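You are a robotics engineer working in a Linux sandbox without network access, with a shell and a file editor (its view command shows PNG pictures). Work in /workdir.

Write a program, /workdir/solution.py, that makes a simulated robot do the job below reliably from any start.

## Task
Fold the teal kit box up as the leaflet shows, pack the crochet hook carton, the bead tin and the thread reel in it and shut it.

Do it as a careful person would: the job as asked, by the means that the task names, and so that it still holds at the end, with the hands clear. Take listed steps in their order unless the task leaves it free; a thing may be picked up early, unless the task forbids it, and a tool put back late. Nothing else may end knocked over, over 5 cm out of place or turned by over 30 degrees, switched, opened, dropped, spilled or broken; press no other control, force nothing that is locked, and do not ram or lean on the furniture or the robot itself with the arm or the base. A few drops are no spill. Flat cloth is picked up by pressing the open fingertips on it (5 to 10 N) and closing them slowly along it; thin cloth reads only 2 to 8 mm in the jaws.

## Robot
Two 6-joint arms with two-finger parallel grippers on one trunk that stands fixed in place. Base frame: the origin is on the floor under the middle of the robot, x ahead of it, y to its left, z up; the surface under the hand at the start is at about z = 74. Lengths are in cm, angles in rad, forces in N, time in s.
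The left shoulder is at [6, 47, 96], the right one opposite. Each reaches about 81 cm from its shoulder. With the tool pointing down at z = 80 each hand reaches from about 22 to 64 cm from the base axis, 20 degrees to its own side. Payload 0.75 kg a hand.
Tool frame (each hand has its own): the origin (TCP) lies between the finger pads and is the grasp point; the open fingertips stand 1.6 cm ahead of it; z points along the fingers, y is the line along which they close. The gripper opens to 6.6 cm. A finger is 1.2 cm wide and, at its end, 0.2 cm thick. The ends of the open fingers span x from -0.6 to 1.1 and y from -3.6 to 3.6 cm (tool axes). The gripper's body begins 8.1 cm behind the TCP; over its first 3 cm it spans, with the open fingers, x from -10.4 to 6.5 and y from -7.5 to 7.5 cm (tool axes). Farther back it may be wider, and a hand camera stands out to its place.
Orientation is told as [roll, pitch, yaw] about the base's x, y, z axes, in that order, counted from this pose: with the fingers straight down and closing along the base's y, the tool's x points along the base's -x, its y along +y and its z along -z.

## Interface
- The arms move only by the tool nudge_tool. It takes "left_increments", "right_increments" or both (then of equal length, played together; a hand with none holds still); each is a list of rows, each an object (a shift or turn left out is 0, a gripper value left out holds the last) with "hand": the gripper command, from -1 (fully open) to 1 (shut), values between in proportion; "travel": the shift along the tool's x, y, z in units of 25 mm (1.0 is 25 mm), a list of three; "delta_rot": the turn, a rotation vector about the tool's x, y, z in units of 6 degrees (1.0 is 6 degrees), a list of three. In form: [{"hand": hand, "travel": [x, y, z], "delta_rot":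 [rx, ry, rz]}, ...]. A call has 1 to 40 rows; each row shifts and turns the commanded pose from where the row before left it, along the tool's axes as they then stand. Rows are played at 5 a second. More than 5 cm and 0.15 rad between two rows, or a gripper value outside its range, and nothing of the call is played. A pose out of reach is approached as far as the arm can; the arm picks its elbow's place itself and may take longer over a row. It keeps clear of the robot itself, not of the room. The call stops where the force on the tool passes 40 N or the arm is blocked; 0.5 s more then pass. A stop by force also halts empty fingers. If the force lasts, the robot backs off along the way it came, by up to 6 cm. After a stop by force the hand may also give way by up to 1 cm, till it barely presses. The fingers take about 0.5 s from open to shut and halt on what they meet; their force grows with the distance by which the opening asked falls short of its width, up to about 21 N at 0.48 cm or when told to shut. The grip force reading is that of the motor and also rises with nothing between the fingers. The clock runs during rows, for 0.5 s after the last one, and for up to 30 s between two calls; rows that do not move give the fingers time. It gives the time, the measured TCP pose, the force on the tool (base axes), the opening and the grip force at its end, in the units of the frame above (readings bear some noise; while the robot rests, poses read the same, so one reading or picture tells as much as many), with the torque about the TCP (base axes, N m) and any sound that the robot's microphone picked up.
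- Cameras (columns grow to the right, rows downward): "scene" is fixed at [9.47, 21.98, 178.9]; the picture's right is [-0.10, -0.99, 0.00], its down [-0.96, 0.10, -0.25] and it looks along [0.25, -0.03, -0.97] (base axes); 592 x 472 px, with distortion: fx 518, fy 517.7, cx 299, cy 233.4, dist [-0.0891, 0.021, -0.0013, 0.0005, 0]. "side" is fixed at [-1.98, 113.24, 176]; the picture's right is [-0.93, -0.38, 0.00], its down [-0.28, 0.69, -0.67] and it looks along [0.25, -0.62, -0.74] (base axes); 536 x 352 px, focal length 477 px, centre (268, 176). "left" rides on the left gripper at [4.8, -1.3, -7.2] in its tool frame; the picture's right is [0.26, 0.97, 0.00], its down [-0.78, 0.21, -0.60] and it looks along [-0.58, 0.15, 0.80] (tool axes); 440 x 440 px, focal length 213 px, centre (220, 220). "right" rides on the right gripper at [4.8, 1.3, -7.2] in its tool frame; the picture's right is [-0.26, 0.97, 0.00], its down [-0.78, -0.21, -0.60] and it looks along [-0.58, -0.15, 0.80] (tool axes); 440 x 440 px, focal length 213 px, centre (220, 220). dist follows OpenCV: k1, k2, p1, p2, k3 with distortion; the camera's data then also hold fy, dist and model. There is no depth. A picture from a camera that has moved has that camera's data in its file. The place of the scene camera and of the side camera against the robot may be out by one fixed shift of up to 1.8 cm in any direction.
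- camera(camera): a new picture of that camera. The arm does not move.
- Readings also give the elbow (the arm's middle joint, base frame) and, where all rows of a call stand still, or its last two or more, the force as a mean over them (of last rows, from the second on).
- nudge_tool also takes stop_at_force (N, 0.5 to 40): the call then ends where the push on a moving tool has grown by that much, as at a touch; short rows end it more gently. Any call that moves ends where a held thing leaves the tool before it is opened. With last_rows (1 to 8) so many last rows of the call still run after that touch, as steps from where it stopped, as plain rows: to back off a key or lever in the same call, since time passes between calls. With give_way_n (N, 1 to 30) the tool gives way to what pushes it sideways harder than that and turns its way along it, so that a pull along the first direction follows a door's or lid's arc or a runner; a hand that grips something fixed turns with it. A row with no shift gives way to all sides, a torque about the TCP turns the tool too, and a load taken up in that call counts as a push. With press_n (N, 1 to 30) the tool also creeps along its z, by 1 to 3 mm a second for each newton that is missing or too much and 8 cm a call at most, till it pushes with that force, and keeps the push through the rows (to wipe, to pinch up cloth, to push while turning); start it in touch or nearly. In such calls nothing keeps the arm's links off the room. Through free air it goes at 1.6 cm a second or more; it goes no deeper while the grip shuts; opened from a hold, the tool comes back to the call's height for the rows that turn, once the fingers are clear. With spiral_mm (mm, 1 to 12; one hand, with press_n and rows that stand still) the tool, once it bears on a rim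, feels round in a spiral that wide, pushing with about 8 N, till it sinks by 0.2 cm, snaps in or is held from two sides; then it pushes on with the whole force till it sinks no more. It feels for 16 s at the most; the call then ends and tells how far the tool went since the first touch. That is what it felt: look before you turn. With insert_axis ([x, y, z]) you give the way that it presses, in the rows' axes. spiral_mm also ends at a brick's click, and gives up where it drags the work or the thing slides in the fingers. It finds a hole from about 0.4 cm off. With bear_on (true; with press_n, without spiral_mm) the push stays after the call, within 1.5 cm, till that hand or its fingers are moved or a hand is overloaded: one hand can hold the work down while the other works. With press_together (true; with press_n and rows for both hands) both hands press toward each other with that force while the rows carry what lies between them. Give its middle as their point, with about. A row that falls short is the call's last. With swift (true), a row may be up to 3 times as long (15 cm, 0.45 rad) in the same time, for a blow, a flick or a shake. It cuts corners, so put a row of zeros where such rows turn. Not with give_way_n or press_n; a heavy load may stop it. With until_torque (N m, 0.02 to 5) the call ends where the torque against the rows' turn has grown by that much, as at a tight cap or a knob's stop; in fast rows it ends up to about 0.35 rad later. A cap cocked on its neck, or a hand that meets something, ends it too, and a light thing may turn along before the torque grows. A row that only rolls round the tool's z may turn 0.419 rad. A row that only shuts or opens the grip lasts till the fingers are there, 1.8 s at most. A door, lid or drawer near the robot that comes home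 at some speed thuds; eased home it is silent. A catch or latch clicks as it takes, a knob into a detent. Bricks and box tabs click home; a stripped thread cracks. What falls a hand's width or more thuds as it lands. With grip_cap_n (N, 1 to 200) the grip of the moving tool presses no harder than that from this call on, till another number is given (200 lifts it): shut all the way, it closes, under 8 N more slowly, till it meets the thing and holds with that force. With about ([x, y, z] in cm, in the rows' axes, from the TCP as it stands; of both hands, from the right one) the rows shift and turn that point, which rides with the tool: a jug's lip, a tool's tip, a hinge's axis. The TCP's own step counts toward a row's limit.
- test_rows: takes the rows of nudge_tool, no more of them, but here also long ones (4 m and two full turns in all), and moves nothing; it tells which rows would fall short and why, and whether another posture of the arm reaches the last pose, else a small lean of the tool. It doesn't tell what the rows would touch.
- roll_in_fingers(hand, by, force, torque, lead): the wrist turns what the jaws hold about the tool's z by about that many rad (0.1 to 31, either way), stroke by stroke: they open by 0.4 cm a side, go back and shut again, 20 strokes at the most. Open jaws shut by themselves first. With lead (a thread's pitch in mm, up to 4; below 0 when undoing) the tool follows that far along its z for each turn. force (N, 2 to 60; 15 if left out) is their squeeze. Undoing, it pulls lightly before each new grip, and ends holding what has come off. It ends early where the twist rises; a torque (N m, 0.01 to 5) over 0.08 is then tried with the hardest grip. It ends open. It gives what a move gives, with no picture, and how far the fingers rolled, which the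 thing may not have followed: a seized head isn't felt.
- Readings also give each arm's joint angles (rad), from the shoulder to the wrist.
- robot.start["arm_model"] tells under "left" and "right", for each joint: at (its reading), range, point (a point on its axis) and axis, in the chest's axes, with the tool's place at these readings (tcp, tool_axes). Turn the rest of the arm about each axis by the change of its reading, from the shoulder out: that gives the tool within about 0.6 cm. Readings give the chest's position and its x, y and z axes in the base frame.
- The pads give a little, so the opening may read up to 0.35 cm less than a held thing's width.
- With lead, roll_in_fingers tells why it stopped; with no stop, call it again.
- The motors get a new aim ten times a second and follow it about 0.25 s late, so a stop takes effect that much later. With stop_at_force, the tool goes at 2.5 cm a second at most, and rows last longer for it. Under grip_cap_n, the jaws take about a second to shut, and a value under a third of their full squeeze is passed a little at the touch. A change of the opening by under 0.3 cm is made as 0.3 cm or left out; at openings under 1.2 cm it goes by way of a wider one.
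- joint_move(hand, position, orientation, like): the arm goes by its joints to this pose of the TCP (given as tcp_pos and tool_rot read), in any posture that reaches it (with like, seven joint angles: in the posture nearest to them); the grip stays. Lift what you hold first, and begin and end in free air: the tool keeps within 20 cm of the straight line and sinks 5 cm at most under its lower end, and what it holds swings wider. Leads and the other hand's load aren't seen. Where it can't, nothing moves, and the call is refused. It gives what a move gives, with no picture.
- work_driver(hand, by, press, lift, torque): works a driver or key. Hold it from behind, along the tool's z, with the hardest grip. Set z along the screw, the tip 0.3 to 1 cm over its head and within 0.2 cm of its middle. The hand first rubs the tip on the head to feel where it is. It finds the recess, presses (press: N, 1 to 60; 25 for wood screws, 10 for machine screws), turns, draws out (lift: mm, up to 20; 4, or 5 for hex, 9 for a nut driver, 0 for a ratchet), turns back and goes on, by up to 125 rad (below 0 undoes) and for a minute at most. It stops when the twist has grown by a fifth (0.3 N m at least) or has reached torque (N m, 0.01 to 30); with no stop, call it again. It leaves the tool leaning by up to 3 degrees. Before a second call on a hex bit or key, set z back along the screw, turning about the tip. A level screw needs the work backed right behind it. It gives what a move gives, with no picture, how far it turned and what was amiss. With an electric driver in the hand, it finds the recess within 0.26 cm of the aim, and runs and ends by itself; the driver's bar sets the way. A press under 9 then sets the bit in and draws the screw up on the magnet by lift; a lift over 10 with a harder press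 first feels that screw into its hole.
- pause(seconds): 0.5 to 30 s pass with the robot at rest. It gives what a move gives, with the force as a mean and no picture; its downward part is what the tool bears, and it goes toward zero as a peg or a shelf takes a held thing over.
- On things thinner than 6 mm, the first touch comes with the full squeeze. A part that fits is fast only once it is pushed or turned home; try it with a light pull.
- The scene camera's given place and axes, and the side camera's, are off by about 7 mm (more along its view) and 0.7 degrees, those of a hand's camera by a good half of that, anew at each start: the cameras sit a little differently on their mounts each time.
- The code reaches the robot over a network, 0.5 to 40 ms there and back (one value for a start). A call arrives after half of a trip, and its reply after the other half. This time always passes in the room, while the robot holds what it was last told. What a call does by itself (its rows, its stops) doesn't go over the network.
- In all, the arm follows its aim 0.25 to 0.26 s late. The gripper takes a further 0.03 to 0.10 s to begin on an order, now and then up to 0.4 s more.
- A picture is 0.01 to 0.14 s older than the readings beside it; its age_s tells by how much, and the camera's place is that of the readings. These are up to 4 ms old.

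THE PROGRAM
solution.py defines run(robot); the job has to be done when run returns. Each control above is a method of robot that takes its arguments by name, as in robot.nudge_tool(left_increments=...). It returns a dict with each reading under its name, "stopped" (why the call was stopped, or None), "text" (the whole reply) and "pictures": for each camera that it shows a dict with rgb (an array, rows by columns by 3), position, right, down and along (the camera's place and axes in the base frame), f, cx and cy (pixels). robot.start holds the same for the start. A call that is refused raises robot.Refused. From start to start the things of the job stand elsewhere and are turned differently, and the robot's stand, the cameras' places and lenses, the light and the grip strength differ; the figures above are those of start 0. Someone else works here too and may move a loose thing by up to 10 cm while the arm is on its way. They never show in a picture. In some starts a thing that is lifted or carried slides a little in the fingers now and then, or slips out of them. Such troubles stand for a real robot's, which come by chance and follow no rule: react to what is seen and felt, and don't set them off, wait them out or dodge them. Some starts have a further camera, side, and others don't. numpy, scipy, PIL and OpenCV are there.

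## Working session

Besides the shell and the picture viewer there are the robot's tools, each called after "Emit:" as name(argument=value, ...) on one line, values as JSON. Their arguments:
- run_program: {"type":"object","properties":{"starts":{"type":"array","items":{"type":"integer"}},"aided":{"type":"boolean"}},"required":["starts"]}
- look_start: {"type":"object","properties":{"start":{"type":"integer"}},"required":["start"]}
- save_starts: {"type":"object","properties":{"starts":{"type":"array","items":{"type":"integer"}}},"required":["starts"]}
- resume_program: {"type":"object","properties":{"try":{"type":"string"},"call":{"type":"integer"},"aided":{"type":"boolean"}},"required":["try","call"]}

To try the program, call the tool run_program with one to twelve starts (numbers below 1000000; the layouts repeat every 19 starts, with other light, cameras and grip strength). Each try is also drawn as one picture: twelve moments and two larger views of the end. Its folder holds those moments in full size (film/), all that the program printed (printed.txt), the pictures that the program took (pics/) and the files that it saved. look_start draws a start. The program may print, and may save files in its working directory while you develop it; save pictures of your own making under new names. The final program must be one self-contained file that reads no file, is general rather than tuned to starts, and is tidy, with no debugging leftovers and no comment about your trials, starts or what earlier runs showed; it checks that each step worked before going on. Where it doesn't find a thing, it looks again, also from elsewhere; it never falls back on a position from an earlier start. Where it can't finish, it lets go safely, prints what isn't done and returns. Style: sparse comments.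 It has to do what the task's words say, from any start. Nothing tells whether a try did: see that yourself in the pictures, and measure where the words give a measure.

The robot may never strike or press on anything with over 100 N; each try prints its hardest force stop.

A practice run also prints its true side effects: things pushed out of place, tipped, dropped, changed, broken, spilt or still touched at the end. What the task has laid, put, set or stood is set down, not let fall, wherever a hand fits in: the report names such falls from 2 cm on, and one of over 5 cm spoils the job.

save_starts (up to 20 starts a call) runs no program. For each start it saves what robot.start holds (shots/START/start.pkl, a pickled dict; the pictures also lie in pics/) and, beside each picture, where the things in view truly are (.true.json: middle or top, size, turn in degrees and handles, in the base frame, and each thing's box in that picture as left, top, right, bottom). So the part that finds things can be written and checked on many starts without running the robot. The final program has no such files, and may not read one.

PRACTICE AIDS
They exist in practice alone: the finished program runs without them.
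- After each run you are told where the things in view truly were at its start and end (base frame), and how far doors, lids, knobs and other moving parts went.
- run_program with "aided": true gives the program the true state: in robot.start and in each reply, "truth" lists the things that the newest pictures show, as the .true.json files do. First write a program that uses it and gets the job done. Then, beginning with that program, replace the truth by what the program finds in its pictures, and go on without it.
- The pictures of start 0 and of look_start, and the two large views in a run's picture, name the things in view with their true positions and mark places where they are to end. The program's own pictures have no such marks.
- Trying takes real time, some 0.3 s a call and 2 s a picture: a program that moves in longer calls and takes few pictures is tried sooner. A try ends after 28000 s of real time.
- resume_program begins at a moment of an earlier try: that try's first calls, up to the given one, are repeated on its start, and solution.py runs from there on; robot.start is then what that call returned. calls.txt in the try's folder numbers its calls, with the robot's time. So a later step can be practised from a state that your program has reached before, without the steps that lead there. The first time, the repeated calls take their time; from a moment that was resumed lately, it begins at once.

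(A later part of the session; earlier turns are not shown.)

View /workdir/runs/106_start177/film.png

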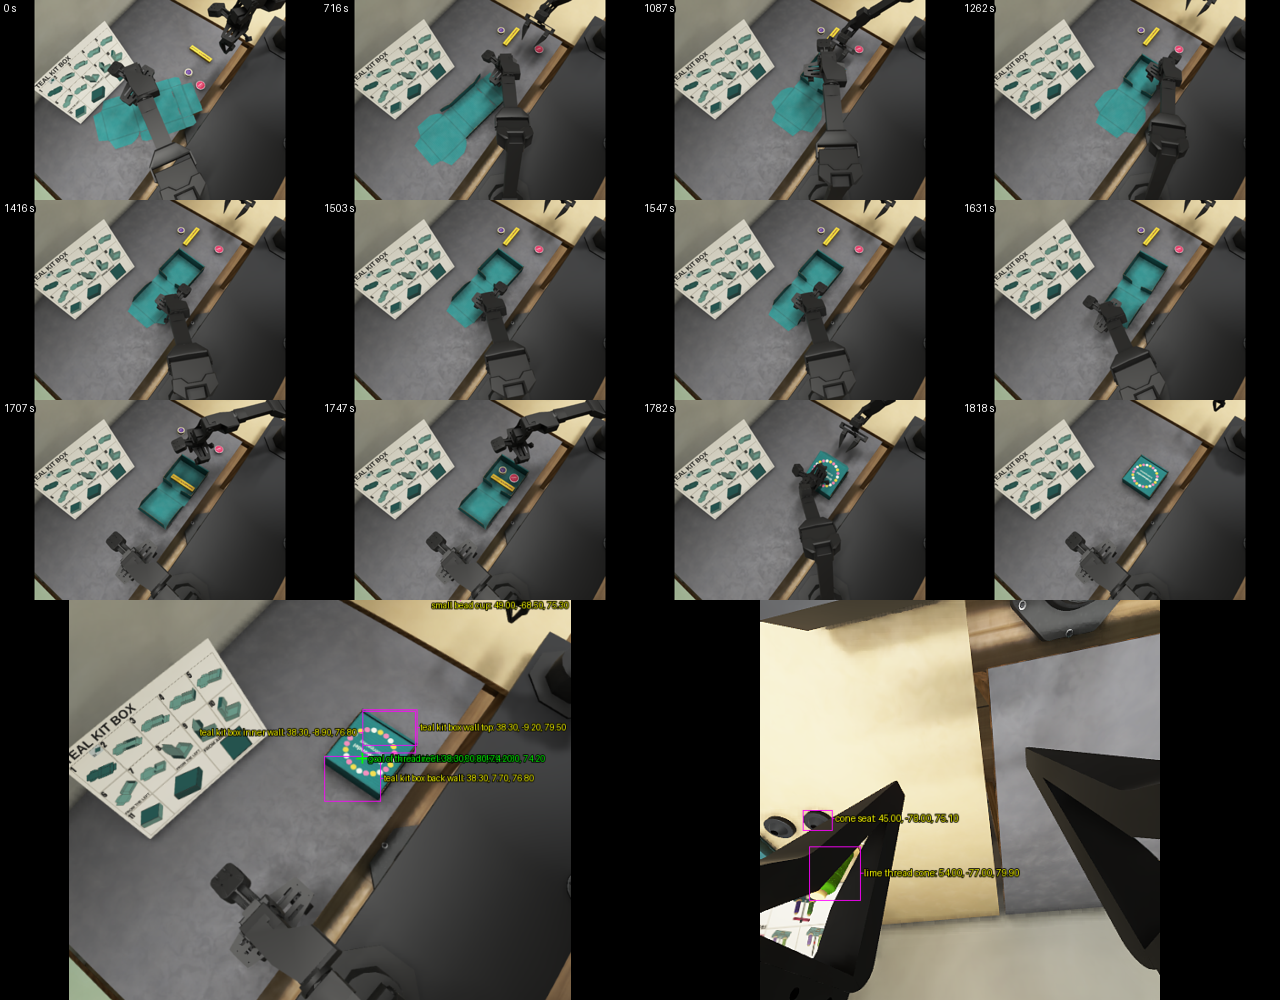

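```bash
cd /workdir && cmp solution.py old/solution_106.py && echo same && wc -l solution.py && grep -n "open(\|pickle\|np.load\|imread\|truth\|imwrite\|savez" solution.py | head; ls runs | tail -12
```

```text
same
1917 solution.py
104_start162
105_start162
106_start174
106_start175
106_start176
106_start177
106_start178
106_start179
106_start180
106_start181
106_start182
106_start183
```

View /tmp/ends.png

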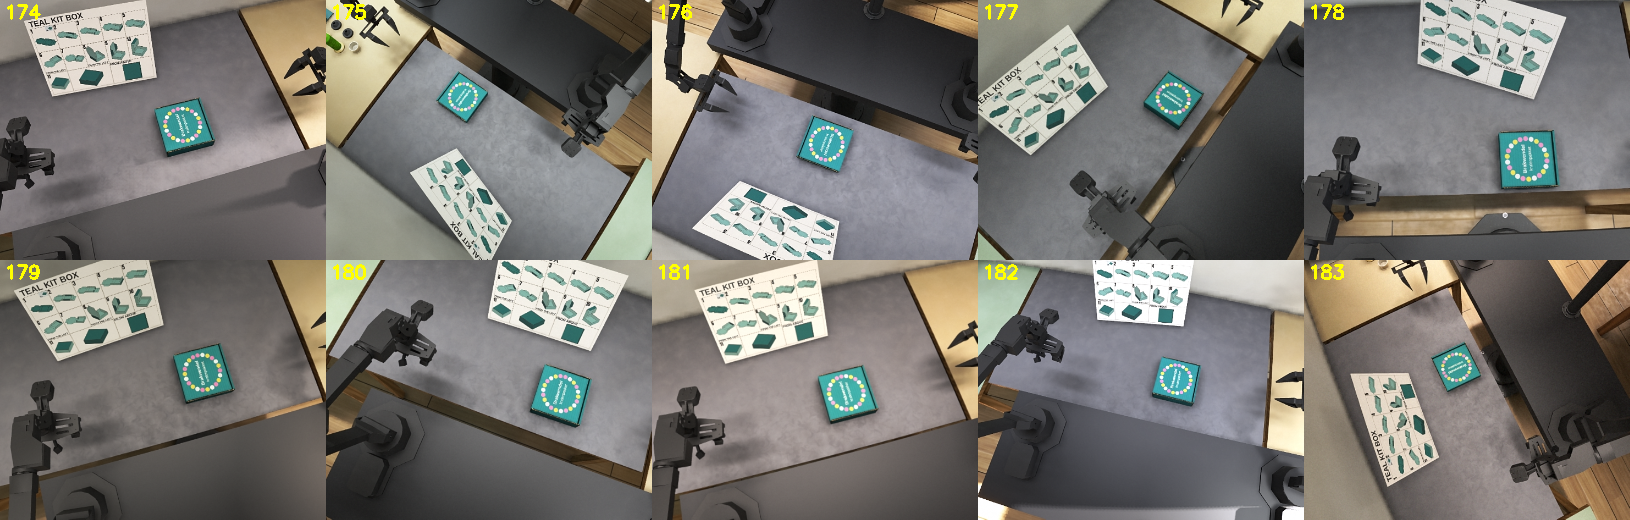

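Emit:
run_program(starts=[184,185,186,187,188,189,190,191,192], aided=false)

```text
start 184: the program ran to its end; ended at 1082 s after 658 calls; force stops 10, the hardest at 43 N; side effects: none; picture: runs/107_start184/film.png
truly, at the start (base frame, cm): teal kit box middle [36.1, 18.3, 74.1], turned -15.0 degrees; crochet hook carton middle [41.5, -16.4, 74.8], turned 21.0 degrees; teal kit box inside top [36.1, 18.4, 74.2], turned -15.0 degrees; bead tin middle [32.0, -7.1, 74.9], turned -87.0 degrees; thread reel middle [51.9, -3.5, 74.9], turned -118.0 degrees; teal kit box back wall middle [38.9, 29.1, 74.1], turned to 0.0 degrees (shut 90.0, open 0.0); teal kit box left side middle [25.1, 21.2, 74.1], turned to 0.0 degrees (shut 90.0, open 0.0); teal kit box right side middle [47.0, 15.5, 74.1], turned to 0.0 degrees (shut 90.0, open 0.0); teal kit box front wall middle [33.2, 7.5, 74.1], turned to 0.0 degrees (shut 90.0, open 0.0); teal kit box left back ear middle [28.0, 31.9, 74.1], turned to 0.0 degrees (shut 90.0, open 0.0); teal kit box right back ear middle [49.8, 26.2, 74.1], turned to 0.0 degrees (shut 90.0, open 0.0); teal kit box inner wall middle [31.7, 1.9, 74.1], turned to -0.0 degrees (shut 90.0, open 0.0); teal kit box wall top middle [32.5, 4.7, 74.1], turned to -0.0 degrees (shut 90.0, open 0.0); teal kit box left front ear middle [22.3, 10.4, 74.1], turned to 0.0 degrees (shut 90.0, open 0.0); teal kit box right front ear middle [44.1, 4.7, 74.1], turned to 0.0 degrees (shut 90.0, open 0.0); teal kit box lid middle [41.6, 39.6, 74.1], turned to -0.0 degrees (shut 90.0, open 0.0)
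truly, at the end (base frame, cm): teal kit box middle [38.4, -1.5, 74.1], turned 3.0 degrees; crochet hook carton middle [38.1, 1.8, 75.0], turned 3.0 degrees; teal kit box inside top [38.4, -1.4, 74.2], turned 3.0 degrees; bead tin middle [34.9, -4.1, 75.1], turned -129.0 degrees; thread reel middle [42.2, -3.8, 75.1], turned 176.0 degrees; small bead cup middle [44.0, -68.5, 75.3], turned -90.0 degrees; teal kit box left front ear middle [33.1, -10.1, 76.8], turned to 89.6 degrees (shut 90.0, open 0.0); teal kit box wall top middle [38.8, -9.8, 79.5], turned to 94.9 degrees (shut 90.0, open 0.0); teal kit box front wall middle [38.8, -10.0, 76.8], turned to 89.5 degrees (shut 90.0, open 0.0); cone seat middle [40.0, -78.0, 75.1], turned -90.0 degrees; teal kit box inner wall middle [38.8, -9.5, 76.8], turned to 84.4 degrees (shut 90.0, open 0.0); teal kit box lid flap middle [38.7, -9.2, 76.8], turned to 86.4 degrees (shut 90.0, open 0.0); lime thread cone middle [49.0, -77.0, 79.9], turned -90.0 degrees; teal kit box left back ear middle [32.2, 6.4, 76.8], turned to 89.5 degrees (shut 90.0, open 0.0); teal kit box back wall middle [37.9, 7.0, 76.8], turned to 87.9 degrees (shut 90.0, open 0.0); teal kit box right front ear middle [44.4, -9.5, 76.8], turned to 89.6 degrees (shut 90.0, open 0.0)
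truly, parts that move: teal kit box back wall turns from 90 (shut) to 0 (open) degrees: 0 at the start, -8.9 to 90.5 on the way, 87.9 at the end; teal kit box left side turns from 90 (shut) to 0 (open) degrees: 0 at the start, 0 to 156.7 on the way, 89.7 at the end; teal kit box right side turns from 90 (shut) to 0 (open) degrees: 0 at the start, 0 to 155.2 on the way, 89.7 at the end; teal kit box front wall turns from 90 (shut) to 0 (open) degrees: 0 at the start, -0.2 to 90.6 on the way, 89.5 at the end; teal kit box left back ear turns from 90 (shut) to 0 (open) degrees: 0 at the start, -55.5 to 91.9 on the way, 89.5 at the end; teal kit box right back ear turns from 90 (shut) to 0 (open) degrees: 0 at the start, -47.2 to 91.3 on the way, 89.5 at the end; teal kit box inner wall turns from 90 (shut) to 0 (open) degrees: -0 at the start, -0.1 to 141.1 on the way, 84.4 at the end; teal kit box wall top turns from 90 (shut) to 0 (open) degrees: -0 at the start, -0.1 to 96.2 on the way, 94.9 at the end

start 185: the program ran to its end; ended at 1054 s after 616 calls; force stops 5, the hardest at 44 N; side effects: none; picture: runs/107_start185/film.png
truly, at the start (base frame, cm): teal kit box middle [34.4, 15.1, 74.1], turned 21.0 degrees; crochet hook carton middle [45.4, -18.5, 74.8], turned 8.0 degrees; teal kit box inside top [34.4, 15.2, 74.2], turned 21.0 degrees; bead tin middle [26.7, -6.0, 74.9], turned -105.0 degrees; thread reel middle [49.6, -8.3, 74.9], turned -97.0 degrees; teal kit box inner wall middle [40.7, -0.8, 74.1], turned to -0.0 degrees (shut 90.0, open 0.0); teal kit box left front ear middle [28.0, 0.5, 74.1], turned to -0.0 degrees (shut 90.0, open 0.0); teal kit box wall top middle [39.6, 1.9, 74.1], turned to -0.0 degrees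 (shut 90.0, open 0.0); teal kit box front wall middle [38.5, 4.7, 74.1], turned to -0.0 degrees (shut 90.0, open 0.0); teal kit box left side middle [23.9, 10.9, 74.1], turned to 0.0 degrees (shut 90.0, open 0.0); teal kit box right front ear middle [49.0, 8.8, 74.1], turned to -0.0 degrees (shut 90.0, open 0.0); teal kit box left back ear middle [19.9, 21.3, 74.1], turned to 0.0 degrees (shut 90.0, open 0.0); teal kit box back wall middle [30.3, 25.4, 74.1], turned to -0.0 degrees (shut 90.0, open 0.0); teal kit box right side middle [45.0, 19.2, 74.1], turned to -0.0 degrees (shut 90.0, open 0.0); teal kit box left lid wing middle [16.6, 32.0, 74.1], turned to 0.0 degrees (shut 90.0, open 0.0); teal kit box right back ear middle [40.9, 29.5, 74.1], turned to 0.0 degrees (shut 90.0, open 0.0)
truly, at the end (base frame, cm): teal kit box middle [39.1, -0.7, 74.1], turned 1.0 degrees; crochet hook carton middle [39.0, 2.1, 75.0], turned 1.0 degrees; teal kit box inside top [39.1, -0.6, 74.2], turned 1.0 degrees; bead tin middle [35.5, -3.0, 75.1], turned -126.0 degrees; thread reel middle [42.9, -2.9, 75.1], turned -73.0 degrees; small bead cup middle [44.0, -68.5, 75.3], turned -90.0 degrees; teal kit box wall top middle [39.3, -8.9, 79.5], turned to 94.9 degrees (shut 90.0, open 0.0); teal kit box left front ear middle [33.6, -9.1, 76.8], turned to 89.6 degrees (shut 90.0, open 0.0); cone seat middle [40.0, -78.0, 75.1], turned -90.0 degrees; teal kit box front wall middle [39.3, -9.2, 76.8], turned to 89.5 degrees (shut 90.0, open 0.0); teal kit box left back ear middle [33.2, 7.4, 76.8], turned to 89.5 degrees (shut 90.0, open 0.0); lime thread cone middle [49.0, -77.0, 79.9], turned -90.0 degrees; teal kit box inner wall middle [39.3, -8.7, 76.8], turned to 84.4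 degrees (shut 90.0, open 0.0); teal kit box back wall middle [38.9, 7.9, 76.8], turned to 87.9 degrees (shut 90.0, open 0.0); teal kit box lid flap middle [39.3, -8.3, 76.6], turned to 85.6 degrees (shut 90.0, open 0.0); teal kit box right front ear middle [44.9, -8.8, 76.8], turned to 89.6 degrees (shut 90.0, open 0.0)
truly, parts that move: teal kit box inner wall turns from 90 (shut) to 0 (open) degrees: -0 at the start, -0.3 to 129.4 on the way, 84.4 at the end; teal kit box left front ear turns from 90 (shut) to 0 (open) degrees: -0 at the start, -25.7 to 161.6 on the way, 89.6 at the end; teal kit box wall top turns from 90 (shut) to 0 (open) degrees: -0 at the start, -0.1 to 96.6 on the way, 94.9 at the end; teal kit box front wall turns from 90 (shut) to 0 (open) degrees: -0 at the start, -0.2 to 90.6 on the way, 89.5 at the end; teal kit box left side turns from 90 (shut) to 0 (open) degrees: 0 at the start, 0 to 148.4 on the way, 89.8 at the end; teal kit box right front ear turns from 90 (shut) to 0 (open) degrees: -0 at the start, -62.9 to 158.9 on the way, 89.6 at the end; teal kit box left back ear turns from 90 (shut) to 0 (open) degrees: 0 at the start, -25.7 to 93.1 on the way, 89.5 at the end; teal kit box back wall turns from 90 (shut) to 0 (open) degrees: -0 at the start, -8.8 to 90.5 on the way, 87.9 at the end

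start 186: the program ran to its end; ended at 971 s after 564 calls; force stops 1, the hardest at 40 N; side effects: none; picture: runs/107_start186/film.png
truly, at the start (base frame, cm): teal kit box middle [43.2, 16.1, 74.1], turned 18.0 degrees; crochet hook carton middle [42.6, -19.0, 74.8], turned 20.0 degrees; teal kit box inside top [43.2, 16.2, 74.2], turned 18.0 degrees; bead tin middle [29.5, 0.0, 74.9], turned -104.0 degrees; thread reel middle [38.5, -8.2, 74.9], turned -57.0 degrees; teal kit box left front ear middle [36.0, 1.9, 74.1], turned to -0.0 degrees (shut 90.0, open 0.0); teal kit box left side middle [32.5, 12.5, 74.1], turned to -0.0 degrees (shut 90.0, open 0.0); teal kit box left back ear middle [29.0, 23.1, 74.1], turned to 0.0 degrees (shut 90.0, open 0.0); teal kit box inner wall middle [48.5, -0.1, 74.1], turned to -0.0 degrees (shut 90.0, open 0.0); teal kit box wall top middle [47.6, 2.7, 74.1], turned to -0.0 degrees (shut 90.0, open 0.0); teal kit box back wall middle [39.7, 26.7, 74.1], turned to -0.0 degrees (shut 90.0, open 0.0); teal kit box front wall middle [46.7, 5.5, 74.1], turned to -0.0 degrees (shut 90.0, open 0.0); teal kit box left lid wing middle [26.3, 34.0, 74.1], turned to 0.0 degrees (shut 90.0, open 0.0); teal kit box right side middle [53.9, 19.6, 74.1], turned to -0.0 degrees (shut 90.0, open 0.0); teal kit box lid middle [36.3, 36.9, 74.1], turned to 0.0 degrees (shut 90.0, open 0.0); teal kit box right back ear middle [50.4, 30.2, 74.1], turned to 0.0 degrees (shut 90.0, open 0.0)
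truly, at the end (base frame, cm): teal kit box middle [38.8, -1.0, 74.1], turned 0.0 degrees; crochet hook carton middle [38.6, 2.1, 75.0], turned 0.0 degrees; teal kit box inside top [38.8, -0.9, 74.2], turned 0.0 degrees; bead tin middle [35.2, -3.3, 75.1], turned -149.0 degrees; thread reel middle [42.8, -3.2, 75.1], turned -34.0 degrees; teal kit box wall top middle [38.8, -9.2, 79.5], turned to 95.0 degrees (shut 90.0, open 0.0); teal kit box left front ear middle [33.2, -9.2, 76.8], turned to 89.6 degrees (shut 90.0, open 0.0); teal kit box front wall middle [38.8, -9.5, 76.8], turned to 89.5 degrees (shut 90.0, open 0.0); teal kit box inner wall middle [38.8, -8.9, 76.8], turned to 84.2 degrees (shut 90.0, open 0.0); teal kit box lid flap middle [38.8, -8.6, 76.8], turned to 86.3 degrees (shut 90.0, open 0.0); teal kit box left back ear middle [33.1, 7.3, 76.8], turned to 89.5 degrees (shut 90.0, open 0.0); teal kit box back wall middle [38.9, 7.6, 76.8], turned to 87.9 degrees (shut 90.0, open 0.0); cone seat middle [45.0, -78.0, 75.1], turned -90.0 degrees; teal kit box right front ear middle [44.5, -9.2, 76.8], turned to 89.6 degrees (shut 90.0, open 0.0)
truly, parts that move: teal kit box left front ear turns from 90 (shut) to 0 (open) degrees: -0 at the start, -43 to 160.1 on the way, 89.6 at the end; teal kit box left side turns from 90 (shut) to 0 (open) degrees: -0 at the start, -0 to 153.5 on the way, 89.8 at the end; teal kit box left back ear turns from 90 (shut) to 0 (open) degrees: 0 at the start, -42.9 to 92.7 on the way, 89.5 at the end; teal kit box inner wall turns from 90 (shut) to 0 (open) degrees: -0 at the start, -0.2 to 141.8 on the way, 84.2 at the end; teal kit box wall top turns from 90 (shut) to 0 (open) degrees: -0 at the start, -0.3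 to 96.2 on the way, 95 at the end; teal kit box back wall turns from 90 (shut) to 0 (open) degrees: -0 at the start, -13.3 to 90.5 on the way, 87.9 at the end; teal kit box front wall turns from 90 (shut) to 0 (open) degrees: -0 at the start, -0.2 to 90.6 on the way, 89.5 at the end; teal kit box left lid wing turns from 90 (shut) to 0 (open) degrees: 0 at the start, 0 to 159.2 on the way, 92.4 at the end

start 187: the program ran to its end; ended at 1045 s after 595 calls; force stops 1, the hardest at 43 N; side effects: none; picture: runs/107_start187/film.png
truly, at the start (base frame, cm): teal kit box middle [47.1, 24.0, 74.1], turned -21.0 degrees; crochet hook carton middle [38.8, -11.5, 74.8], turned -11.0 degrees; teal kit box inside top [47.2, 24.1, 74.2], turned -21.0 degrees; bead tin middle [30.9, -1.8, 74.9], turned -125.0 degrees; thread reel middle [54.5, -2.9, 74.9], turned -121.0 degrees; teal kit box inner wall middle [41.0, 8.2, 74.1], turned to -0.0 degrees (shut 90.0, open 0.0); teal kit box left front ear middle [32.6, 17.7, 74.1], turned to -0.0 degrees (shut 90.0, open 0.0); teal kit box left side middle [36.6, 28.1, 74.1], turned to -0.0 degrees (shut 90.0, open 0.0); teal kit box wall top middle [42.1, 10.9, 74.1], turned to -0.0 degrees (shut 90.0, open 0.0); teal kit box front wall middle [43.1, 13.6, 74.1], turned to -0.0 degrees (shut 90.0, open 0.0); teal kit box right front ear middle [53.6, 9.6, 74.1], turned to -0.0 degrees (shut 90.0, open 0.0); teal kit box left back ear middle [40.6, 38.4, 74.1], turned to 0.0 degrees (shut 90.0, open 0.0); teal kit box back wall middle [51.2, 34.4, 74.1], turned to -0.0 degrees (shut 90.0, open 0.0); teal kit box right side middle [57.7, 20.0, 74.1], turned to -0.0 degrees (shut 90.0, open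 0.0); teal kit box right back ear middle [61.7, 30.3, 74.1], turned to 0.0 degrees (shut 90.0, open 0.0); teal kit box left lid wing middle [45.5, 48.6, 74.1], turned to 0.0 degrees (shut 90.0, open 0.0)
truly, at the end (base frame, cm): teal kit box middle [39.7, 0.0, 74.1], turned 1.0 degrees; crochet hook carton middle [39.4, 3.1, 75.0], turned 2.0 degrees; teal kit box inside top [39.7, 0.1, 74.2], turned 1.0 degrees; bead tin middle [35.8, -2.4, 75.1], turned -164.0 degrees; thread reel middle [43.7, -2.1, 75.1], turned -121.0 degrees; cone seat middle [45.0, -73.0, 75.1], turned -90.0 degrees; teal kit box wall top middle [39.9, -8.3, 79.5], turned to 94.8 degrees (shut 90.0, open 0.0); teal kit box left front ear middle [34.2, -8.4, 76.8], turned to 89.6 degrees (shut 90.0, open 0.0); lime thread cone middle [54.0, -72.0, 79.9], turned -90.0 degrees; teal kit box front wall middle [39.9, -8.5, 76.8], turned to 89.5 degrees (shut 90.0, open 0.0); teal kit box left back ear middle [33.7, 8.1, 76.8], turned to 89.5 degrees (shut 90.0, open 0.0); teal kit box inner wall middle [39.9, -8.0, 76.8], turned to 84.4 degrees (shut 90.0, open 0.0); teal kit box lid flap middle [39.9, -7.6, 76.7], turned to 86.1 degrees (shut 90.0, open 0.0); teal kit box back wall middle [39.5, 8.5, 76.8], turned to 87.9 degrees (shut 90.0, open 0.0)
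truly, parts that move: teal kit box inner wall turns from 90 (shut) to 0 (open) degrees: -0 at the start, -0.2 to 141.4 on the way, 84.4 at the end; teal kit box left front ear turns from 90 (shut) to 0 (open) degrees: -0 at the start, -64 to 159.8 on the way, 89.6 at the end; teal kit box left side turns from 90 (shut) to 0 (open) degrees: -0 at the start, -0 to 158.5 on the way, 89.7 at the end; teal kit box wall top turns from 90 (shut) to 0 (open) degrees: -0 at the start, -0.1 to 96.2 on the way, 94.8 at the end; teal kit box front wall turns from 90 (shut) to 0 (open) degrees: -0 at the start, -0.2 to 90.6 on the way, 89.5 at the end; teal kit box right front ear turns from 90 (shut) to 0 (open) degrees: -0 at the start, -53.3 to 159.3 on the way, 89.6 at the end; teal kit box left back ear turns from 90 (shut) to 0 (open) degrees: 0 at the start, -63.9 to 92.1 on the way, 89.5 at the end; teal kit box back wall turns from 90 (shut) to 0 (open) degrees: -0 at the start, -9.2 to 90.5 on the way, 87.9 at the end

start 188: the program ran to its end; ended at 1079 s after 615 calls; force stops 3, the hardest at 41 N; side effects: none; picture: runs/107_start188/film.png
truly, at the start (base frame, cm): teal kit box middle [32.4, 20.2, 74.1], turned 14.0 degrees; crochet hook carton middle [41.7, -21.4, 74.8], turned 16.0 degrees; teal kit box inside top [32.4, 20.3, 74.2], turned 14.0 degrees; bead tin middle [31.1, -11.0, 74.9], turned -107.0 degrees; thread reel middle [39.8, -3.4, 74.9], turned -62.0 degrees; teal kit box right side middle [43.4, 23.0, 74.1], turned to -0.0 degrees (shut 90.0, open 0.0); teal kit box front wall middle [35.1, 9.4, 74.1], turned to -0.0 degrees (shut 90.0, open 0.0); teal kit box back wall middle [29.7, 31.1, 74.1], turned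 to -0.0 degrees (shut 90.0, open 0.0); teal kit box right front ear middle [46.0, 12.1, 74.1], turned to -0.0 degrees (shut 90.0, open 0.0); teal kit box right back ear middle [40.7, 33.7, 74.1], turned to 0.0 degrees (shut 90.0, open 0.0); teal kit box wall top middle [35.8, 6.5, 74.1], turned to -0.0 degrees (shut 90.0, open 0.0); teal kit box left side middle [21.4, 17.5, 74.1], turned to -0.0 degrees (shut 90.0, open 0.0); teal kit box inner wall middle [36.5, 3.7, 74.1], turned to -0.0 degrees (shut 90.0, open 0.0); teal kit box left front ear middle [24.2, 6.7, 74.1], turned to -0.0 degrees (shut 90.0, open 0.0); teal kit box left back ear middle [18.8, 28.3, 74.1], turned to 0.0 degrees (shut 90.0, open 0.0); teal kit box lid middle [27.1, 41.5, 74.1], turned to -0.0 degrees (shut 90.0, open 0.0)
truly, at the end (base frame, cm): teal kit box middle [38.8, -0.6, 74.1], turned 0.0 degrees; crochet hook carton middle [38.4, 2.6, 75.0], turned 0.0 degrees; teal kit box inside top [38.8, -0.5, 74.2], turned 0.0 degrees; bead tin middle [35.1, -2.7, 75.1], turned -108.0 degrees; thread reel middle [42.6, -2.8, 75.1], turned -40.0 degrees; small bead cup middle [44.0, -68.5, 75.3], turned -90.0 degrees; teal kit box wall top middle [38.8, -8.8, 79.5], turned to 95.1 degrees (shut 90.0, open 0.0); cone seat middle [40.0, -78.0, 75.1], turned -90.0 degrees; teal kit box left front ear middle [33.1, -8.8, 76.8], turned to 89.6 degrees (shut 90.0, open 0.0); lime thread cone middle [49.0, -77.0, 79.9], turned -90.0 degrees; teal kit box left back ear middle [33.2, 7.7, 76.8], turned to 89.5 degrees (shut 90.0, open 0.0); teal kit box front wall middle [38.8, -9.1, 76.8], turned to 89.5 degrees (shut 90.0, open 0.0); teal kit box back wall middle [38.9, 8.0, 76.8], turned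 to 87.9 degrees (shut 90.0, open 0.0); teal kit box inner wall middle [38.8, -8.5, 76.8], turned to 84.1 degrees (shut 90.0, open 0.0); teal kit box lid flap middle [38.8, -8.2, 76.7], turned to 85.8 degrees (shut 90.0, open 0.0); teal kit box right front ear middle [44.4, -8.9, 76.8], turned to 89.6 degrees (shut 90.0, open 0.0)
truly, parts that move: teal kit box right side turns from 90 (shut) to 0 (open) degrees: -0 at the start, -0 to 150.1 on the way, 89.8 at the end; teal kit box front wall turns from 90 (shut) to 0 (open) degrees: -0 at the start, -0.2 to 90.6 on the way, 89.5 at the end; teal kit box back wall turns from 90 (shut) to 0 (open) degrees: -0 at the start, -14.1 to 90.5 on the way, 87.9 at the end; teal kit box right front ear turns from 90 (shut) to 0 (open) degrees: -0 at the start, -27.7 to 158.3 on the way, 89.6 at the end; teal kit box right back ear turns from 90 (shut) to 0 (open) degrees: 0 at the start, -27.7 to 90.8 on the way, 89.5 at the end; teal kit box wall top turns from 90 (shut) to 0 (open) degrees: -0 at the start, -0.2 to 96.5 on the way, 95.1 at the end; teal kit box left side turns from 90 (shut) to 0 (open) degrees: -0 at the start, -0 to 153.1 on the way, 89.8 at the end; teal kit box inner wall turns from 90 (shut) to 0 (open) degrees: -0 at the start, -0.1 to 127.1 on the way, 84.1 at the end

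start 189: the program ran to its end; ended at 1185 s after 716 calls; force stops 4, the hardest at 44 N; side effects: none; picture: runs/107_start189/film.png
truly, at the start (base frame, cm): teal kit box middle [39.8, 16.4, 74.1], turned -24.0 degrees; crochet hook carton middle [32.7, -15.6, 74.8], turned 10.0 degrees; teal kit box inside top [39.8, 16.5, 74.2], turned -24.0 degrees; bead tin middle [30.2, -4.6, 74.9], turned -109.0 degrees; thread reel middle [43.9, -11.7, 74.9], turned -84.0 degrees; teal kit box front wall middle [35.2, 6.2, 74.1], turned to -0.0 degrees (shut 90.0, open 0.0); teal kit box left front ear middle [25.0, 10.8, 74.1], turned to -0.0 degrees (shut 90.0, open 0.0); teal kit box left side middle [29.4, 21.0, 74.1], turned to -0.0 degrees (shut 90.0, open 0.0); teal kit box wall top middle [34.1, 3.5, 74.1], turned to -0.0 degrees (shut 90.0, open 0.0); teal kit box inner wall middle [32.9, 0.9, 74.1], turned to -0.0 degrees (shut 90.0, open 0.0); teal kit box right front ear middle [45.6, 1.6, 74.1], turned to -0.0 degrees (shut 90.0, open 0.0); teal kit box right side middle [50.1, 11.8, 74.1], turned to -0.0 degrees (shut 90.0, open 0.0); teal kit box back wall middle [44.3, 26.6, 74.1], turned to -0.0 degrees (shut 90.0, open 0.0); teal kit box left back ear middle [34.0, 31.1, 74.1], turned to 0.0 degrees (shut 90.0, open 0.0); teal kit box right back ear middle [54.6, 22.0, 74.1], turned to 0.0 degrees (shut 90.0, open 0.0); teal kit box lid middle [48.7, 36.5, 74.1], turned to 0.0 degrees (shut 90.0, open 0.0)
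truly, at the end (base frame, cm): teal kit box middle [38.9, -0.4, 74.1], turned 1.0 degrees; crochet hook carton middle [38.8, 2.5, 75.0], turned 1.0 degrees; teal kit box inside top [38.9, -0.3, 74.2], turned 1.0 degrees; bead tin middle [35.1, -2.8, 75.1], turned -154.0 degrees; thread reel middle [42.6, -2.7, 75.1], turned -63.0 degrees; small bead cup middle [44.0, -68.5, 75.3], turned -90.0 degrees; teal kit box wall top middle [39.1, -8.7, 79.5], turned to 95.2 degrees (shut 90.0, open 0.0); teal kit box left front ear middle [33.4, -8.8, 76.8], turned to 89.6 degrees (shut 90.0, open 0.0); cone seat middle [40.0, -78.0, 75.1], turned -90.0 degrees; lime thread cone middle [49.0, -77.0, 79.9], turned -90.0 degrees; teal kit box front wall middle [39.1, -8.9, 76.8], turned to 89.5 degrees (shut 90.0, open 0.0); teal kit box left back ear middle [33.1, 7.7, 76.8], turned to 89.5 degrees (shut 90.0, open 0.0); teal kit box inner wall middle [39.0, -8.4, 76.8], turned to 84.0 degrees (shut 90.0, open 0.0); teal kit box lid flap middle [39.0, -8.0, 76.7], turned to 85.9 degrees (shut 90.0, open 0.0); teal kit box back wall middle [38.8, 8.1, 76.8], turned to 87.9 degrees (shut 90.0, open 0.0); teal kit box right front ear middle [44.7, -8.6, 76.8], turned to 89.6 degrees (shut 90.0, open 0.0)
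truly, parts that move: teal kit box front wall turns from 90 (shut) to 0 (open) degrees: -0 at the start, -0.2 to 90.6 on the way, 89.5 at the end; teal kit box left front ear turns from 90 (shut) to 0 (open) degrees: -0 at the start, -60.2 to 161 on the way, 89.6 at the end; teal kit box left side turns from 90 (shut) to 0 (open) degrees: -0 at the start, -0 to 157.9 on the way, 89.8 at the end; teal kit box wall top turns from 90 (shut) to 0 (open) degrees: -0 at the start, -0.2 to 96.6 on the way, 95.2 at the end; teal kit box inner wall turns from 90 (shut) to 0 (open) degrees: -0 at the start, -0.9 to 140.1 on the way, 84 at the end; teal kit box right front ear turns from 90 (shut) to 0 (open) degrees: -0 at the start, -66.4 to 158.3 on the way, 89.6 at the end; teal kit box right side turns from 90 (shut) to 0 (open) degrees: -0 at the start, -0 to 159.8 on the way, 89.8 at the end; teal kit box back wall turns from 90 (shut) to 0 (open) degrees: -0 at the start, -10.6 to 90.5 on the way, 87.9 at the end

start 190: the program ran to its end; ended at 1099 s after 623 calls; force stops 1, the hardest at 42 N; side effects: none; picture: runs/107_start190/film.png
truly, at the start (base frame, cm): teal kit box middle [35.4, 33.7, 74.1], turned 17.0 degrees; crochet hook carton middle [38.2, -11.5, 74.8], turned -20.0 degrees; teal kit box inside top [35.3, 33.8, 74.2], turned 17.0 degrees; bead tin middle [29.8, -0.2, 74.9], turned -77.0 degrees; thread reel middle [52.9, 10.4, 74.9], turned -125.0 degrees; teal kit box right side middle [46.2, 37.1, 74.1], turned to -0.0 degrees (shut 90.0, open 0.0); teal kit box right back ear middle [42.8, 47.7, 74.1], turned to 0.0 degrees (shut 90.0, open 0.0); teal kit box right front ear middle [49.4, 26.4, 74.1], turned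 to -0.0 degrees (shut 90.0, open 0.0); teal kit box back wall middle [32.0, 44.4, 74.1], turned to -0.0 degrees (shut 90.0, open 0.0); teal kit box front wall middle [38.7, 23.0, 74.1], turned to -0.0 degrees (shut 90.0, open 0.0); kit box leaflet middle [64.5, 41.1, 87.3], turned -90.0 degrees; teal kit box wall top middle [39.6, 20.2, 74.1], turned to -0.0 degrees (shut 90.0, open 0.0); teal kit box left side middle [24.6, 30.3, 74.1], turned to -0.0 degrees (shut 90.0, open 0.0); teal kit box inner wall middle [40.4, 17.5, 74.1], turned to -0.0 degrees (shut 90.0, open 0.0); teal kit box left back ear middle [21.3, 40.9, 74.1], turned to 0.0 degrees (shut 90.0, open 0.0); teal kit box left front ear middle [27.9, 19.7, 74.1], turned to -0.0 degrees (shut 90.0, open 0.0)
truly, at the end (base frame, cm): teal kit box middle [40.5, -2.1, 74.1], turned 1.0 degrees; crochet hook carton middle [40.1, 0.7, 75.0], turned 1.0 degrees; teal kit box inside top [40.5, -2.0, 74.2], turned 1.0 degrees; bead tin middle [36.9, -4.5, 75.1], turned -120.0 degrees; thread reel middle [44.6, -4.6, 75.1], turned 156.0 degrees; small bead cup middle [44.0, -58.5, 75.3], turned -90.0 degrees; cone seat middle [40.0, -68.0, 75.1], turned -90.0 degrees; lime thread cone middle [49.0, -67.0, 79.9], turned -90.0 degrees; kit box leaflet middle [64.9, 41.2, 87.3], turned -91.0 degrees; cone seat middle [40.0, -77.0, 75.1], turned -90.0 degrees; teal kit box left front ear middle [35.0, -10.5, 76.8], turned to 89.6 degrees (shut 90.0, open 0.0); teal kit box wall top middle [40.6, -10.4, 79.5], turned to 94.9 degrees (shut 90.0, open 0.0); violet thread cone middle [49.0, -77.0, 79.9], turned -90.0 degrees; teal kit box front wall middle [40.6, -10.6, 76.8], turned to 89.5 degrees (shut 90.0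, open 0.0); teal kit box inner wall middle [40.6, -10.1, 76.8], turned to 84.3 degrees (shut 90.0, open 0.0); teal kit box lid flap middle [40.6, -9.8, 76.7], turned to 86.1 degrees (shut 90.0, open 0.0)
truly, parts that move: teal kit box right side turns from 90 (shut) to 0 (open) degrees: -0 at the start, -0 to 156.7 on the way, 90 at the end; teal kit box right back ear turns from 90 (shut) to 0 (open) degrees: 0 at the start, -57.6 to 90.1 on the way, 89.5 at the end; teal kit box right front ear turns from 90 (shut) to 0 (open) degrees: -0 at the start, -57.6 to 158.5 on the way, 89.6 at the end; teal kit box back wall turns from 90 (shut) to 0 (open) degrees: -0 at the start, -12.1 to 90.5 on the way, 87.9 at the end; teal kit box front wall turns from 90 (shut) to 0 (open) degrees: -0 at the start, -0.2 to 90.6 on the way, 89.5 at the end; teal kit box wall top turns from 90 (shut) to 0 (open) degrees: -0 at the start, -0.1 to 96.4 on the way, 94.9 at the end; teal kit box left side turns from 90 (shut) to 0 (open) degrees: -0 at the start, -0 to 155.7 on the way, 89.8 at the end; teal kit box inner wall turns from 90 (shut) to 0 (open) degrees: -0 at the start, -0.7 to 140 on the way, 84.3 at the end

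start 191: the program ran to its end; ended at 1045 s after 609 calls; force stops 5, the hardest at 40 N; side effects: none; picture: runs/107_start191/film.png
truly, at the start (base frame, cm): teal kit box middle [35.8, 16.9, 74.1], turned 11.0 degrees; crochet hook carton middle [33.2, -21.2, 74.8], turned -4.0 degrees; teal kit box inside top [35.8, 17.0, 74.2], turned 11.0 degrees; bead tin middle [35.0, -11.1, 74.9], turned -81.0 degrees; thread reel middle [45.2, -8.0, 74.9], turned -93.0 degrees; teal kit box left side middle [24.7, 14.8, 74.1], turned to -0.0 degrees (shut 90.0, open 0.0); teal kit box front wall middle [37.9, 5.9, 74.1], turned to -0.0 degrees (shut 90.0, open 0.0); teal kit box left front ear middle [26.8, 3.8, 74.1], turned to -0.0 degrees (shut 90.0, open 0.0); teal kit box back wall middle [33.7, 27.9, 74.1], turned to -0.0 degrees (shut 90.0, open 0.0); teal kit box wall top middle [38.4, 3.0, 74.1], turned to -0.0 degrees (shut 90.0, open 0.0); teal kit box left back ear middle [22.7, 25.7, 74.1], turned to 0.0 degrees (shut 90.0, open 0.0); teal kit box right side middle [46.9, 19.0, 74.1], turned to -0.0 degrees (shut 90.0, open 0.0); teal kit box inner wall middle [39.0, 0.2, 74.1], turned to -0.0 degrees (shut 90.0, open 0.0); teal kit box right front ear middle [49.0, 8.0, 74.1], turned to -0.0 degrees (shut 90.0, open 0.0); teal kit box right back ear middle [44.8, 29.9, 74.1], turned to 0.0 degrees (shut 90.0, open 0.0); teal kit box lid middle [31.7, 38.5, 74.1], turned to 0.0 degrees (shut 90.0, open 0.0)
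truly, at the end (base frame, cm): teal kit box middle [38.7, -0.6, 74.1], turned 0.0 degrees; crochet hook carton middle [38.4, 2.7, 75.0], turned 0.0 degrees; teal kit box inside top [38.7, -0.5, 74.2], turned 0.0 degrees; bead tin middle [34.8, -2.7, 75.1], turned -104.0 degrees; thread reel middle [42.3, -2.9, 75.1], turned -95.0 degrees; small bead cup middle [44.0, -68.5, 75.3], turned -90.0 degrees; teal kit box wall top middle [38.7, -8.9, 79.5], turned to 95.0 degrees (shut 90.0, open 0.0); teal kit box left front ear middle [33.0, -8.8, 76.8], turned to 89.6 degrees (shut 90.0, open 0.0); cone seat middle [40.0, -78.0, 75.1], turned -90.0 degrees; lime thread cone middle [49.0, -77.0, 79.9], turned -90.0 degrees; teal kit box front wall middle [38.7, -9.1, 76.8], turned to 89.5 degrees (shut 90.0, open 0.0); teal kit box left back ear middle [33.0, 7.7, 76.8], turned to 89.5 degrees (shut 90.0, open 0.0); teal kit box inner wall middle [38.7, -8.6, 76.8], turned to 84.2 degrees (shut 90.0, open 0.0); teal kit box back wall middle [38.8, 8.0, 76.8], turned to 87.9 degrees (shut 90.0, open 0.0); teal kit box lid flap middle [38.7, -8.2, 76.7], turned to 85.9 degrees (shut 90.0, open 0.0); teal kit box right front ear middle [44.3, -8.9, 76.8], turned to 89.6 degrees (shut 90.0, open 0.0)
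truly, parts that move: teal kit box left side turns from 90 (shut) to 0 (open) degrees: -0 at the start, -0 to 151.8 on the way, 89.8 at the end; teal kit box front wall turns from 90 (shut) to 0 (open) degrees: -0 at the start, -0.2 to 90.6 on the way, 89.5 at the end; teal kit box left front ear turns from 90 (shut) to 0 (open) degrees: -0 at the start, -35 to 160.7 on the way, 89.6 at the end; teal kit box back wall turns from 90 (shut) to 0 (open) degrees: -0 at the start, -12.6 to 90.5 on the way, 87.9 at the end; teal kit box wall top turns from 90 (shut) to 0 (open) degrees: -0 at the start, -0.1 to 96.2 on the way, 95 at the end; teal kit box left back ear turns from 90 (shut) to 0 (open) degrees: 0 at the start, -34.9 to 90.9 on the way, 89.5 at the end; teal kit box right side turns from 90 (shut) to 0 (open) degrees: -0 at the start, -0 to 157.8 on the way, 89.8 at the end; teal kit box inner wall turns from 90 (shut) to 0 (open) degrees: -0 at the start, -0.1 to 140.7 on the way, 84.2 at the end

start 192: the program ran to its end; ended at 1060 s after 615 calls; force stops 4, the hardest at 40 N; side effects: none; picture: runs/107_start192/film.png
truly, at the start (base frame, cm): teal kit box middle [46.5, 6.9, 74.1], turned -5.0 degrees; crochet hook carton middle [48.7, -27.4, 74.8], turned 29.0 degrees; teal kit box inside top [46.5, 7.0, 74.2], turned -5.0 degrees; bead tin middle [43.2, -17.1, 74.9], turned -57.0 degrees; thread reel middle [59.7, -13.8, 74.9], turned -64.0 degrees; teal kit box left side middle [35.2, 7.9, 74.1], turned to -0.0 degrees (shut 90.0, open 0.0); teal kit box left front ear middle [34.3, -3.2, 74.1], turned to -0.0 degrees (shut 90.0, open 0.0); teal kit box left back ear middle [36.2, 18.9, 74.1], turned to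 0.0 degrees (shut 90.0, open 0.0); teal kit box front wall middle [45.6, -4.2, 74.1], turned to -0.0 degrees (shut 90.0, open 0.0); teal kit box inner wall middle [45.1, -10.0, 74.1], turned to -0.0 degrees (shut 90.0, open 0.0); teal kit box back wall middle [47.5, 18.0, 74.1], turned to -0.0 degrees (shut 90.0, open 0.0); teal kit box wall top middle [45.3, -7.2, 74.1], turned to -0.0 degrees (shut 90.0, open 0.0); teal kit box left lid wing middle [38.1, 30.0, 74.1], turned to 0.0 degrees (shut 90.0, open 0.0); teal kit box right side middle [57.8, 5.9, 74.1], turned to -0.0 degrees (shut 90.0, open 0.0); teal kit box lid middle [48.4, 28.8, 74.1], turned to 0.0 degrees (shut 90.0, open 0.0); teal kit box right front ear middle [56.8, -5.2, 74.1], turned to -0.0 degrees (shut 90.0, open 0.0)
truly, at the end (base frame, cm): teal kit box middle [39.6, -0.6, 74.1], turned 0.0 degrees; crochet hook carton middle [39.7, 2.7, 75.0], turned 0.0 degrees; teal kit box inside top [39.6, -0.4, 74.2], turned 0.0 degrees; bead tin middle [35.9, -2.8, 75.1], turned -68.0 degrees; thread reel middle [43.6, -2.9, 75.1], turned -87.0 degrees; teal kit box wall top middle [39.5, -8.8, 79.5], turned to 94.9 degrees (shut 90.0, open 0.0); teal kit box left front ear middle [33.8, -8.7, 76.8], turned to 89.6 degrees (shut 90.0, open 0.0); teal kit box front wall middle [39.5, -9.0, 76.8], turned to 89.5 degrees (shut 90.0, open 0.0); teal kit box left back ear middle [33.9, 7.7, 76.8], turned to 89.5 degrees (shut 90.0, open 0.0); teal kit box inner wall middle [39.5, -8.5, 76.8], turned to 84.3 degrees (shut 90.0, open 0.0); teal kit box lid flap middle [39.5, -8.2, 77.0], turned to 86.9 degrees (shut 90.0, open 0.0); teal kit box back wall middle [39.7, 8.0, 76.8], turned to 87.8 degrees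 (shut 90.0, open 0.0)
truly, parts that move: teal kit box left side turns from 90 (shut) to 0 (open) degrees: -0 at the start, -0 to 154.6 on the way, 89.8 at the end; teal kit box left front ear turns from 90 (shut) to 0 (open) degrees: -0 at the start, -48 to 158 on the way, 89.6 at the end; teal kit box left back ear turns from 90 (shut) to 0 (open) degrees: 0 at the start, -48 to 90.1 on the way, 89.5 at the end; teal kit box front wall turns from 90 (shut) to 0 (open) degrees: -0 at the start, -0.6 to 90.6 on the way, 89.5 at the end; teal kit box inner wall turns from 90 (shut) to 0 (open) degrees: -0 at the start, -0.2 to 128.3 on the way, 84.3 at the end; teal kit box back wall turns from 90 (shut) to 0 (open) degrees: -0 at the start, -11.6 to 90.5 on the way, 87.8 at the end; teal kit box wall top turns from 90 (shut) to 0 (open) degrees: -0 at the start, -1.5 to 96.2 on the way, 94.9 at the end; teal kit box left lid wing turns from 90 (shut) to 0 (open) degrees: 0 at the start, 0 to 161.8 on the way, 93.9 at the end
```

```bash
cd /workdir && cmp solution.py old/solution_106.py && echo same; for d in runs/107_start*; do echo "== $d: $(wc -c < $d/printed.txt) bytes printed"; cat $d/printed.txt; done; ls runs/107_start184 runs/107_start184/film; cat pv.py
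```

```text
same
== runs/107_start184: 0 bytes printed
== runs/107_start185: 0 bytes printed
== runs/107_start186: 0 bytes printed
== runs/107_start187: 0 bytes printed
== runs/107_start188: 0 bytes printed
== runs/107_start189: 0 bytes printed
== runs/107_start190: 0 bytes printed
== runs/107_start191: 0 bytes printed
== runs/107_start192: 0 bytes printed
runs/107_start184:
calls.txt
film
film.png
pics
printed.txt
solution.py

runs/107_start184/film:
00_0s.png
01_185s.png
02_388s.png
03_473s.png
04_674s.png
05_764s.png
06_837s.png
07_908s.png
08_983s.png
09_1011s.png
10_1046s.png
11_1082s.png
"""pv.py RUN FIRSTCALL LASTCALL [cols] [scale] [camera]: montage of the program's pictures -> /tmp/m.png"""
import glob,os,sys,cv2,numpy as np
d='runs/'+sys.argv[1]; lo,hi=int(sys.argv[2]),int(sys.argv[3])
cols=int(sys.argv[4]) if len(sys.argv)>4 else 5; sc=float(sys.argv[5]) if len(sys.argv)>5 else .8
only=sys.argv[6] if len(sys.argv)>6 else ''
cams=[l.split() for l in open(d+'/calls.txt') if 'camera' in l]
fs=sorted(glob.glob(d+'/pics/*.png'),key=lambda f:int(os.path.basename(f).split('_')[0]))
fs=[f for f in fs if not os.path.basename(f).startswith('000')]
ims=[]
for c,f in zip(cams,fs):
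    if lo<=int(c[0])<=hi and only in os.path.basename(f):
        im=cv2.imread(f)
        if 'scene' in f: im=im[16:456,76:516]
        im=cv2.resize(im,None,fx=sc,fy=sc)
        cv2.putText(im,f'{c[0]} t={c[1]} {os.path.basename(f)[:-4]}',(4,16),0,.5,(0,255,255),1)
        ims.append(im)
print(len(ims))
while len(ims)%cols: ims.append(ims[0]*0)
cv2.imwrite('/tmp/m.png',np.vstack([np.hstack(ims[i:i+cols]) for i in range(0,len(ims),cols)]))
```

```bash
cd /workdir && python3 - <<'E'
import glob,cv2,numpy as np
ims=[]
for d in sorted(glob.glob('runs/107_start*')):
    f=sorted(glob.glob(d+'/film/*.png'))[-1]
    im=cv2.imread(f); print(d,f,im.shape)
    im=cv2.resize(im,(540,int(540*im.shape[0]/im.shape[1])))
    cv2.putText(im,d[-3:],(4,22),0,.8,(0,255,255),2)
    ims.append(im)
h=min(i.shape[0] for i in ims); ims=[i[:h] for i in ims]
cv2.imwrite('/tmp/ends2.png',np.vstack([np.hstack(ims[i:i+3]) for i in range(0,9,3)]))
E
```

```text
runs/107_start184 runs/107_start184/film/11_1082s.png (400, 640, 3)
runs/107_start185 runs/107_start185/film/11_1054s.png (400, 640, 3)
runs/107_start186 runs/107_start186/film/11_971s.png (400, 640, 3)
runs/107_start187 runs/107_start187/film/11_1045s.png (400, 640, 3)
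runs/107_start188 runs/107_start188/film/11_1079s.png (400, 640, 3)
runs/107_start189 runs/107_start189/film/11_1185s.png (400, 640, 3)
runs/107_start190 runs/107_start190/film/11_1099s.png (400, 640, 3)
runs/107_start191 runs/107_start191/film/11_1045s.png (400, 640, 3)
runs/107_start192 runs/107_start192/film/11_1060s.png (400, 640, 3)
```

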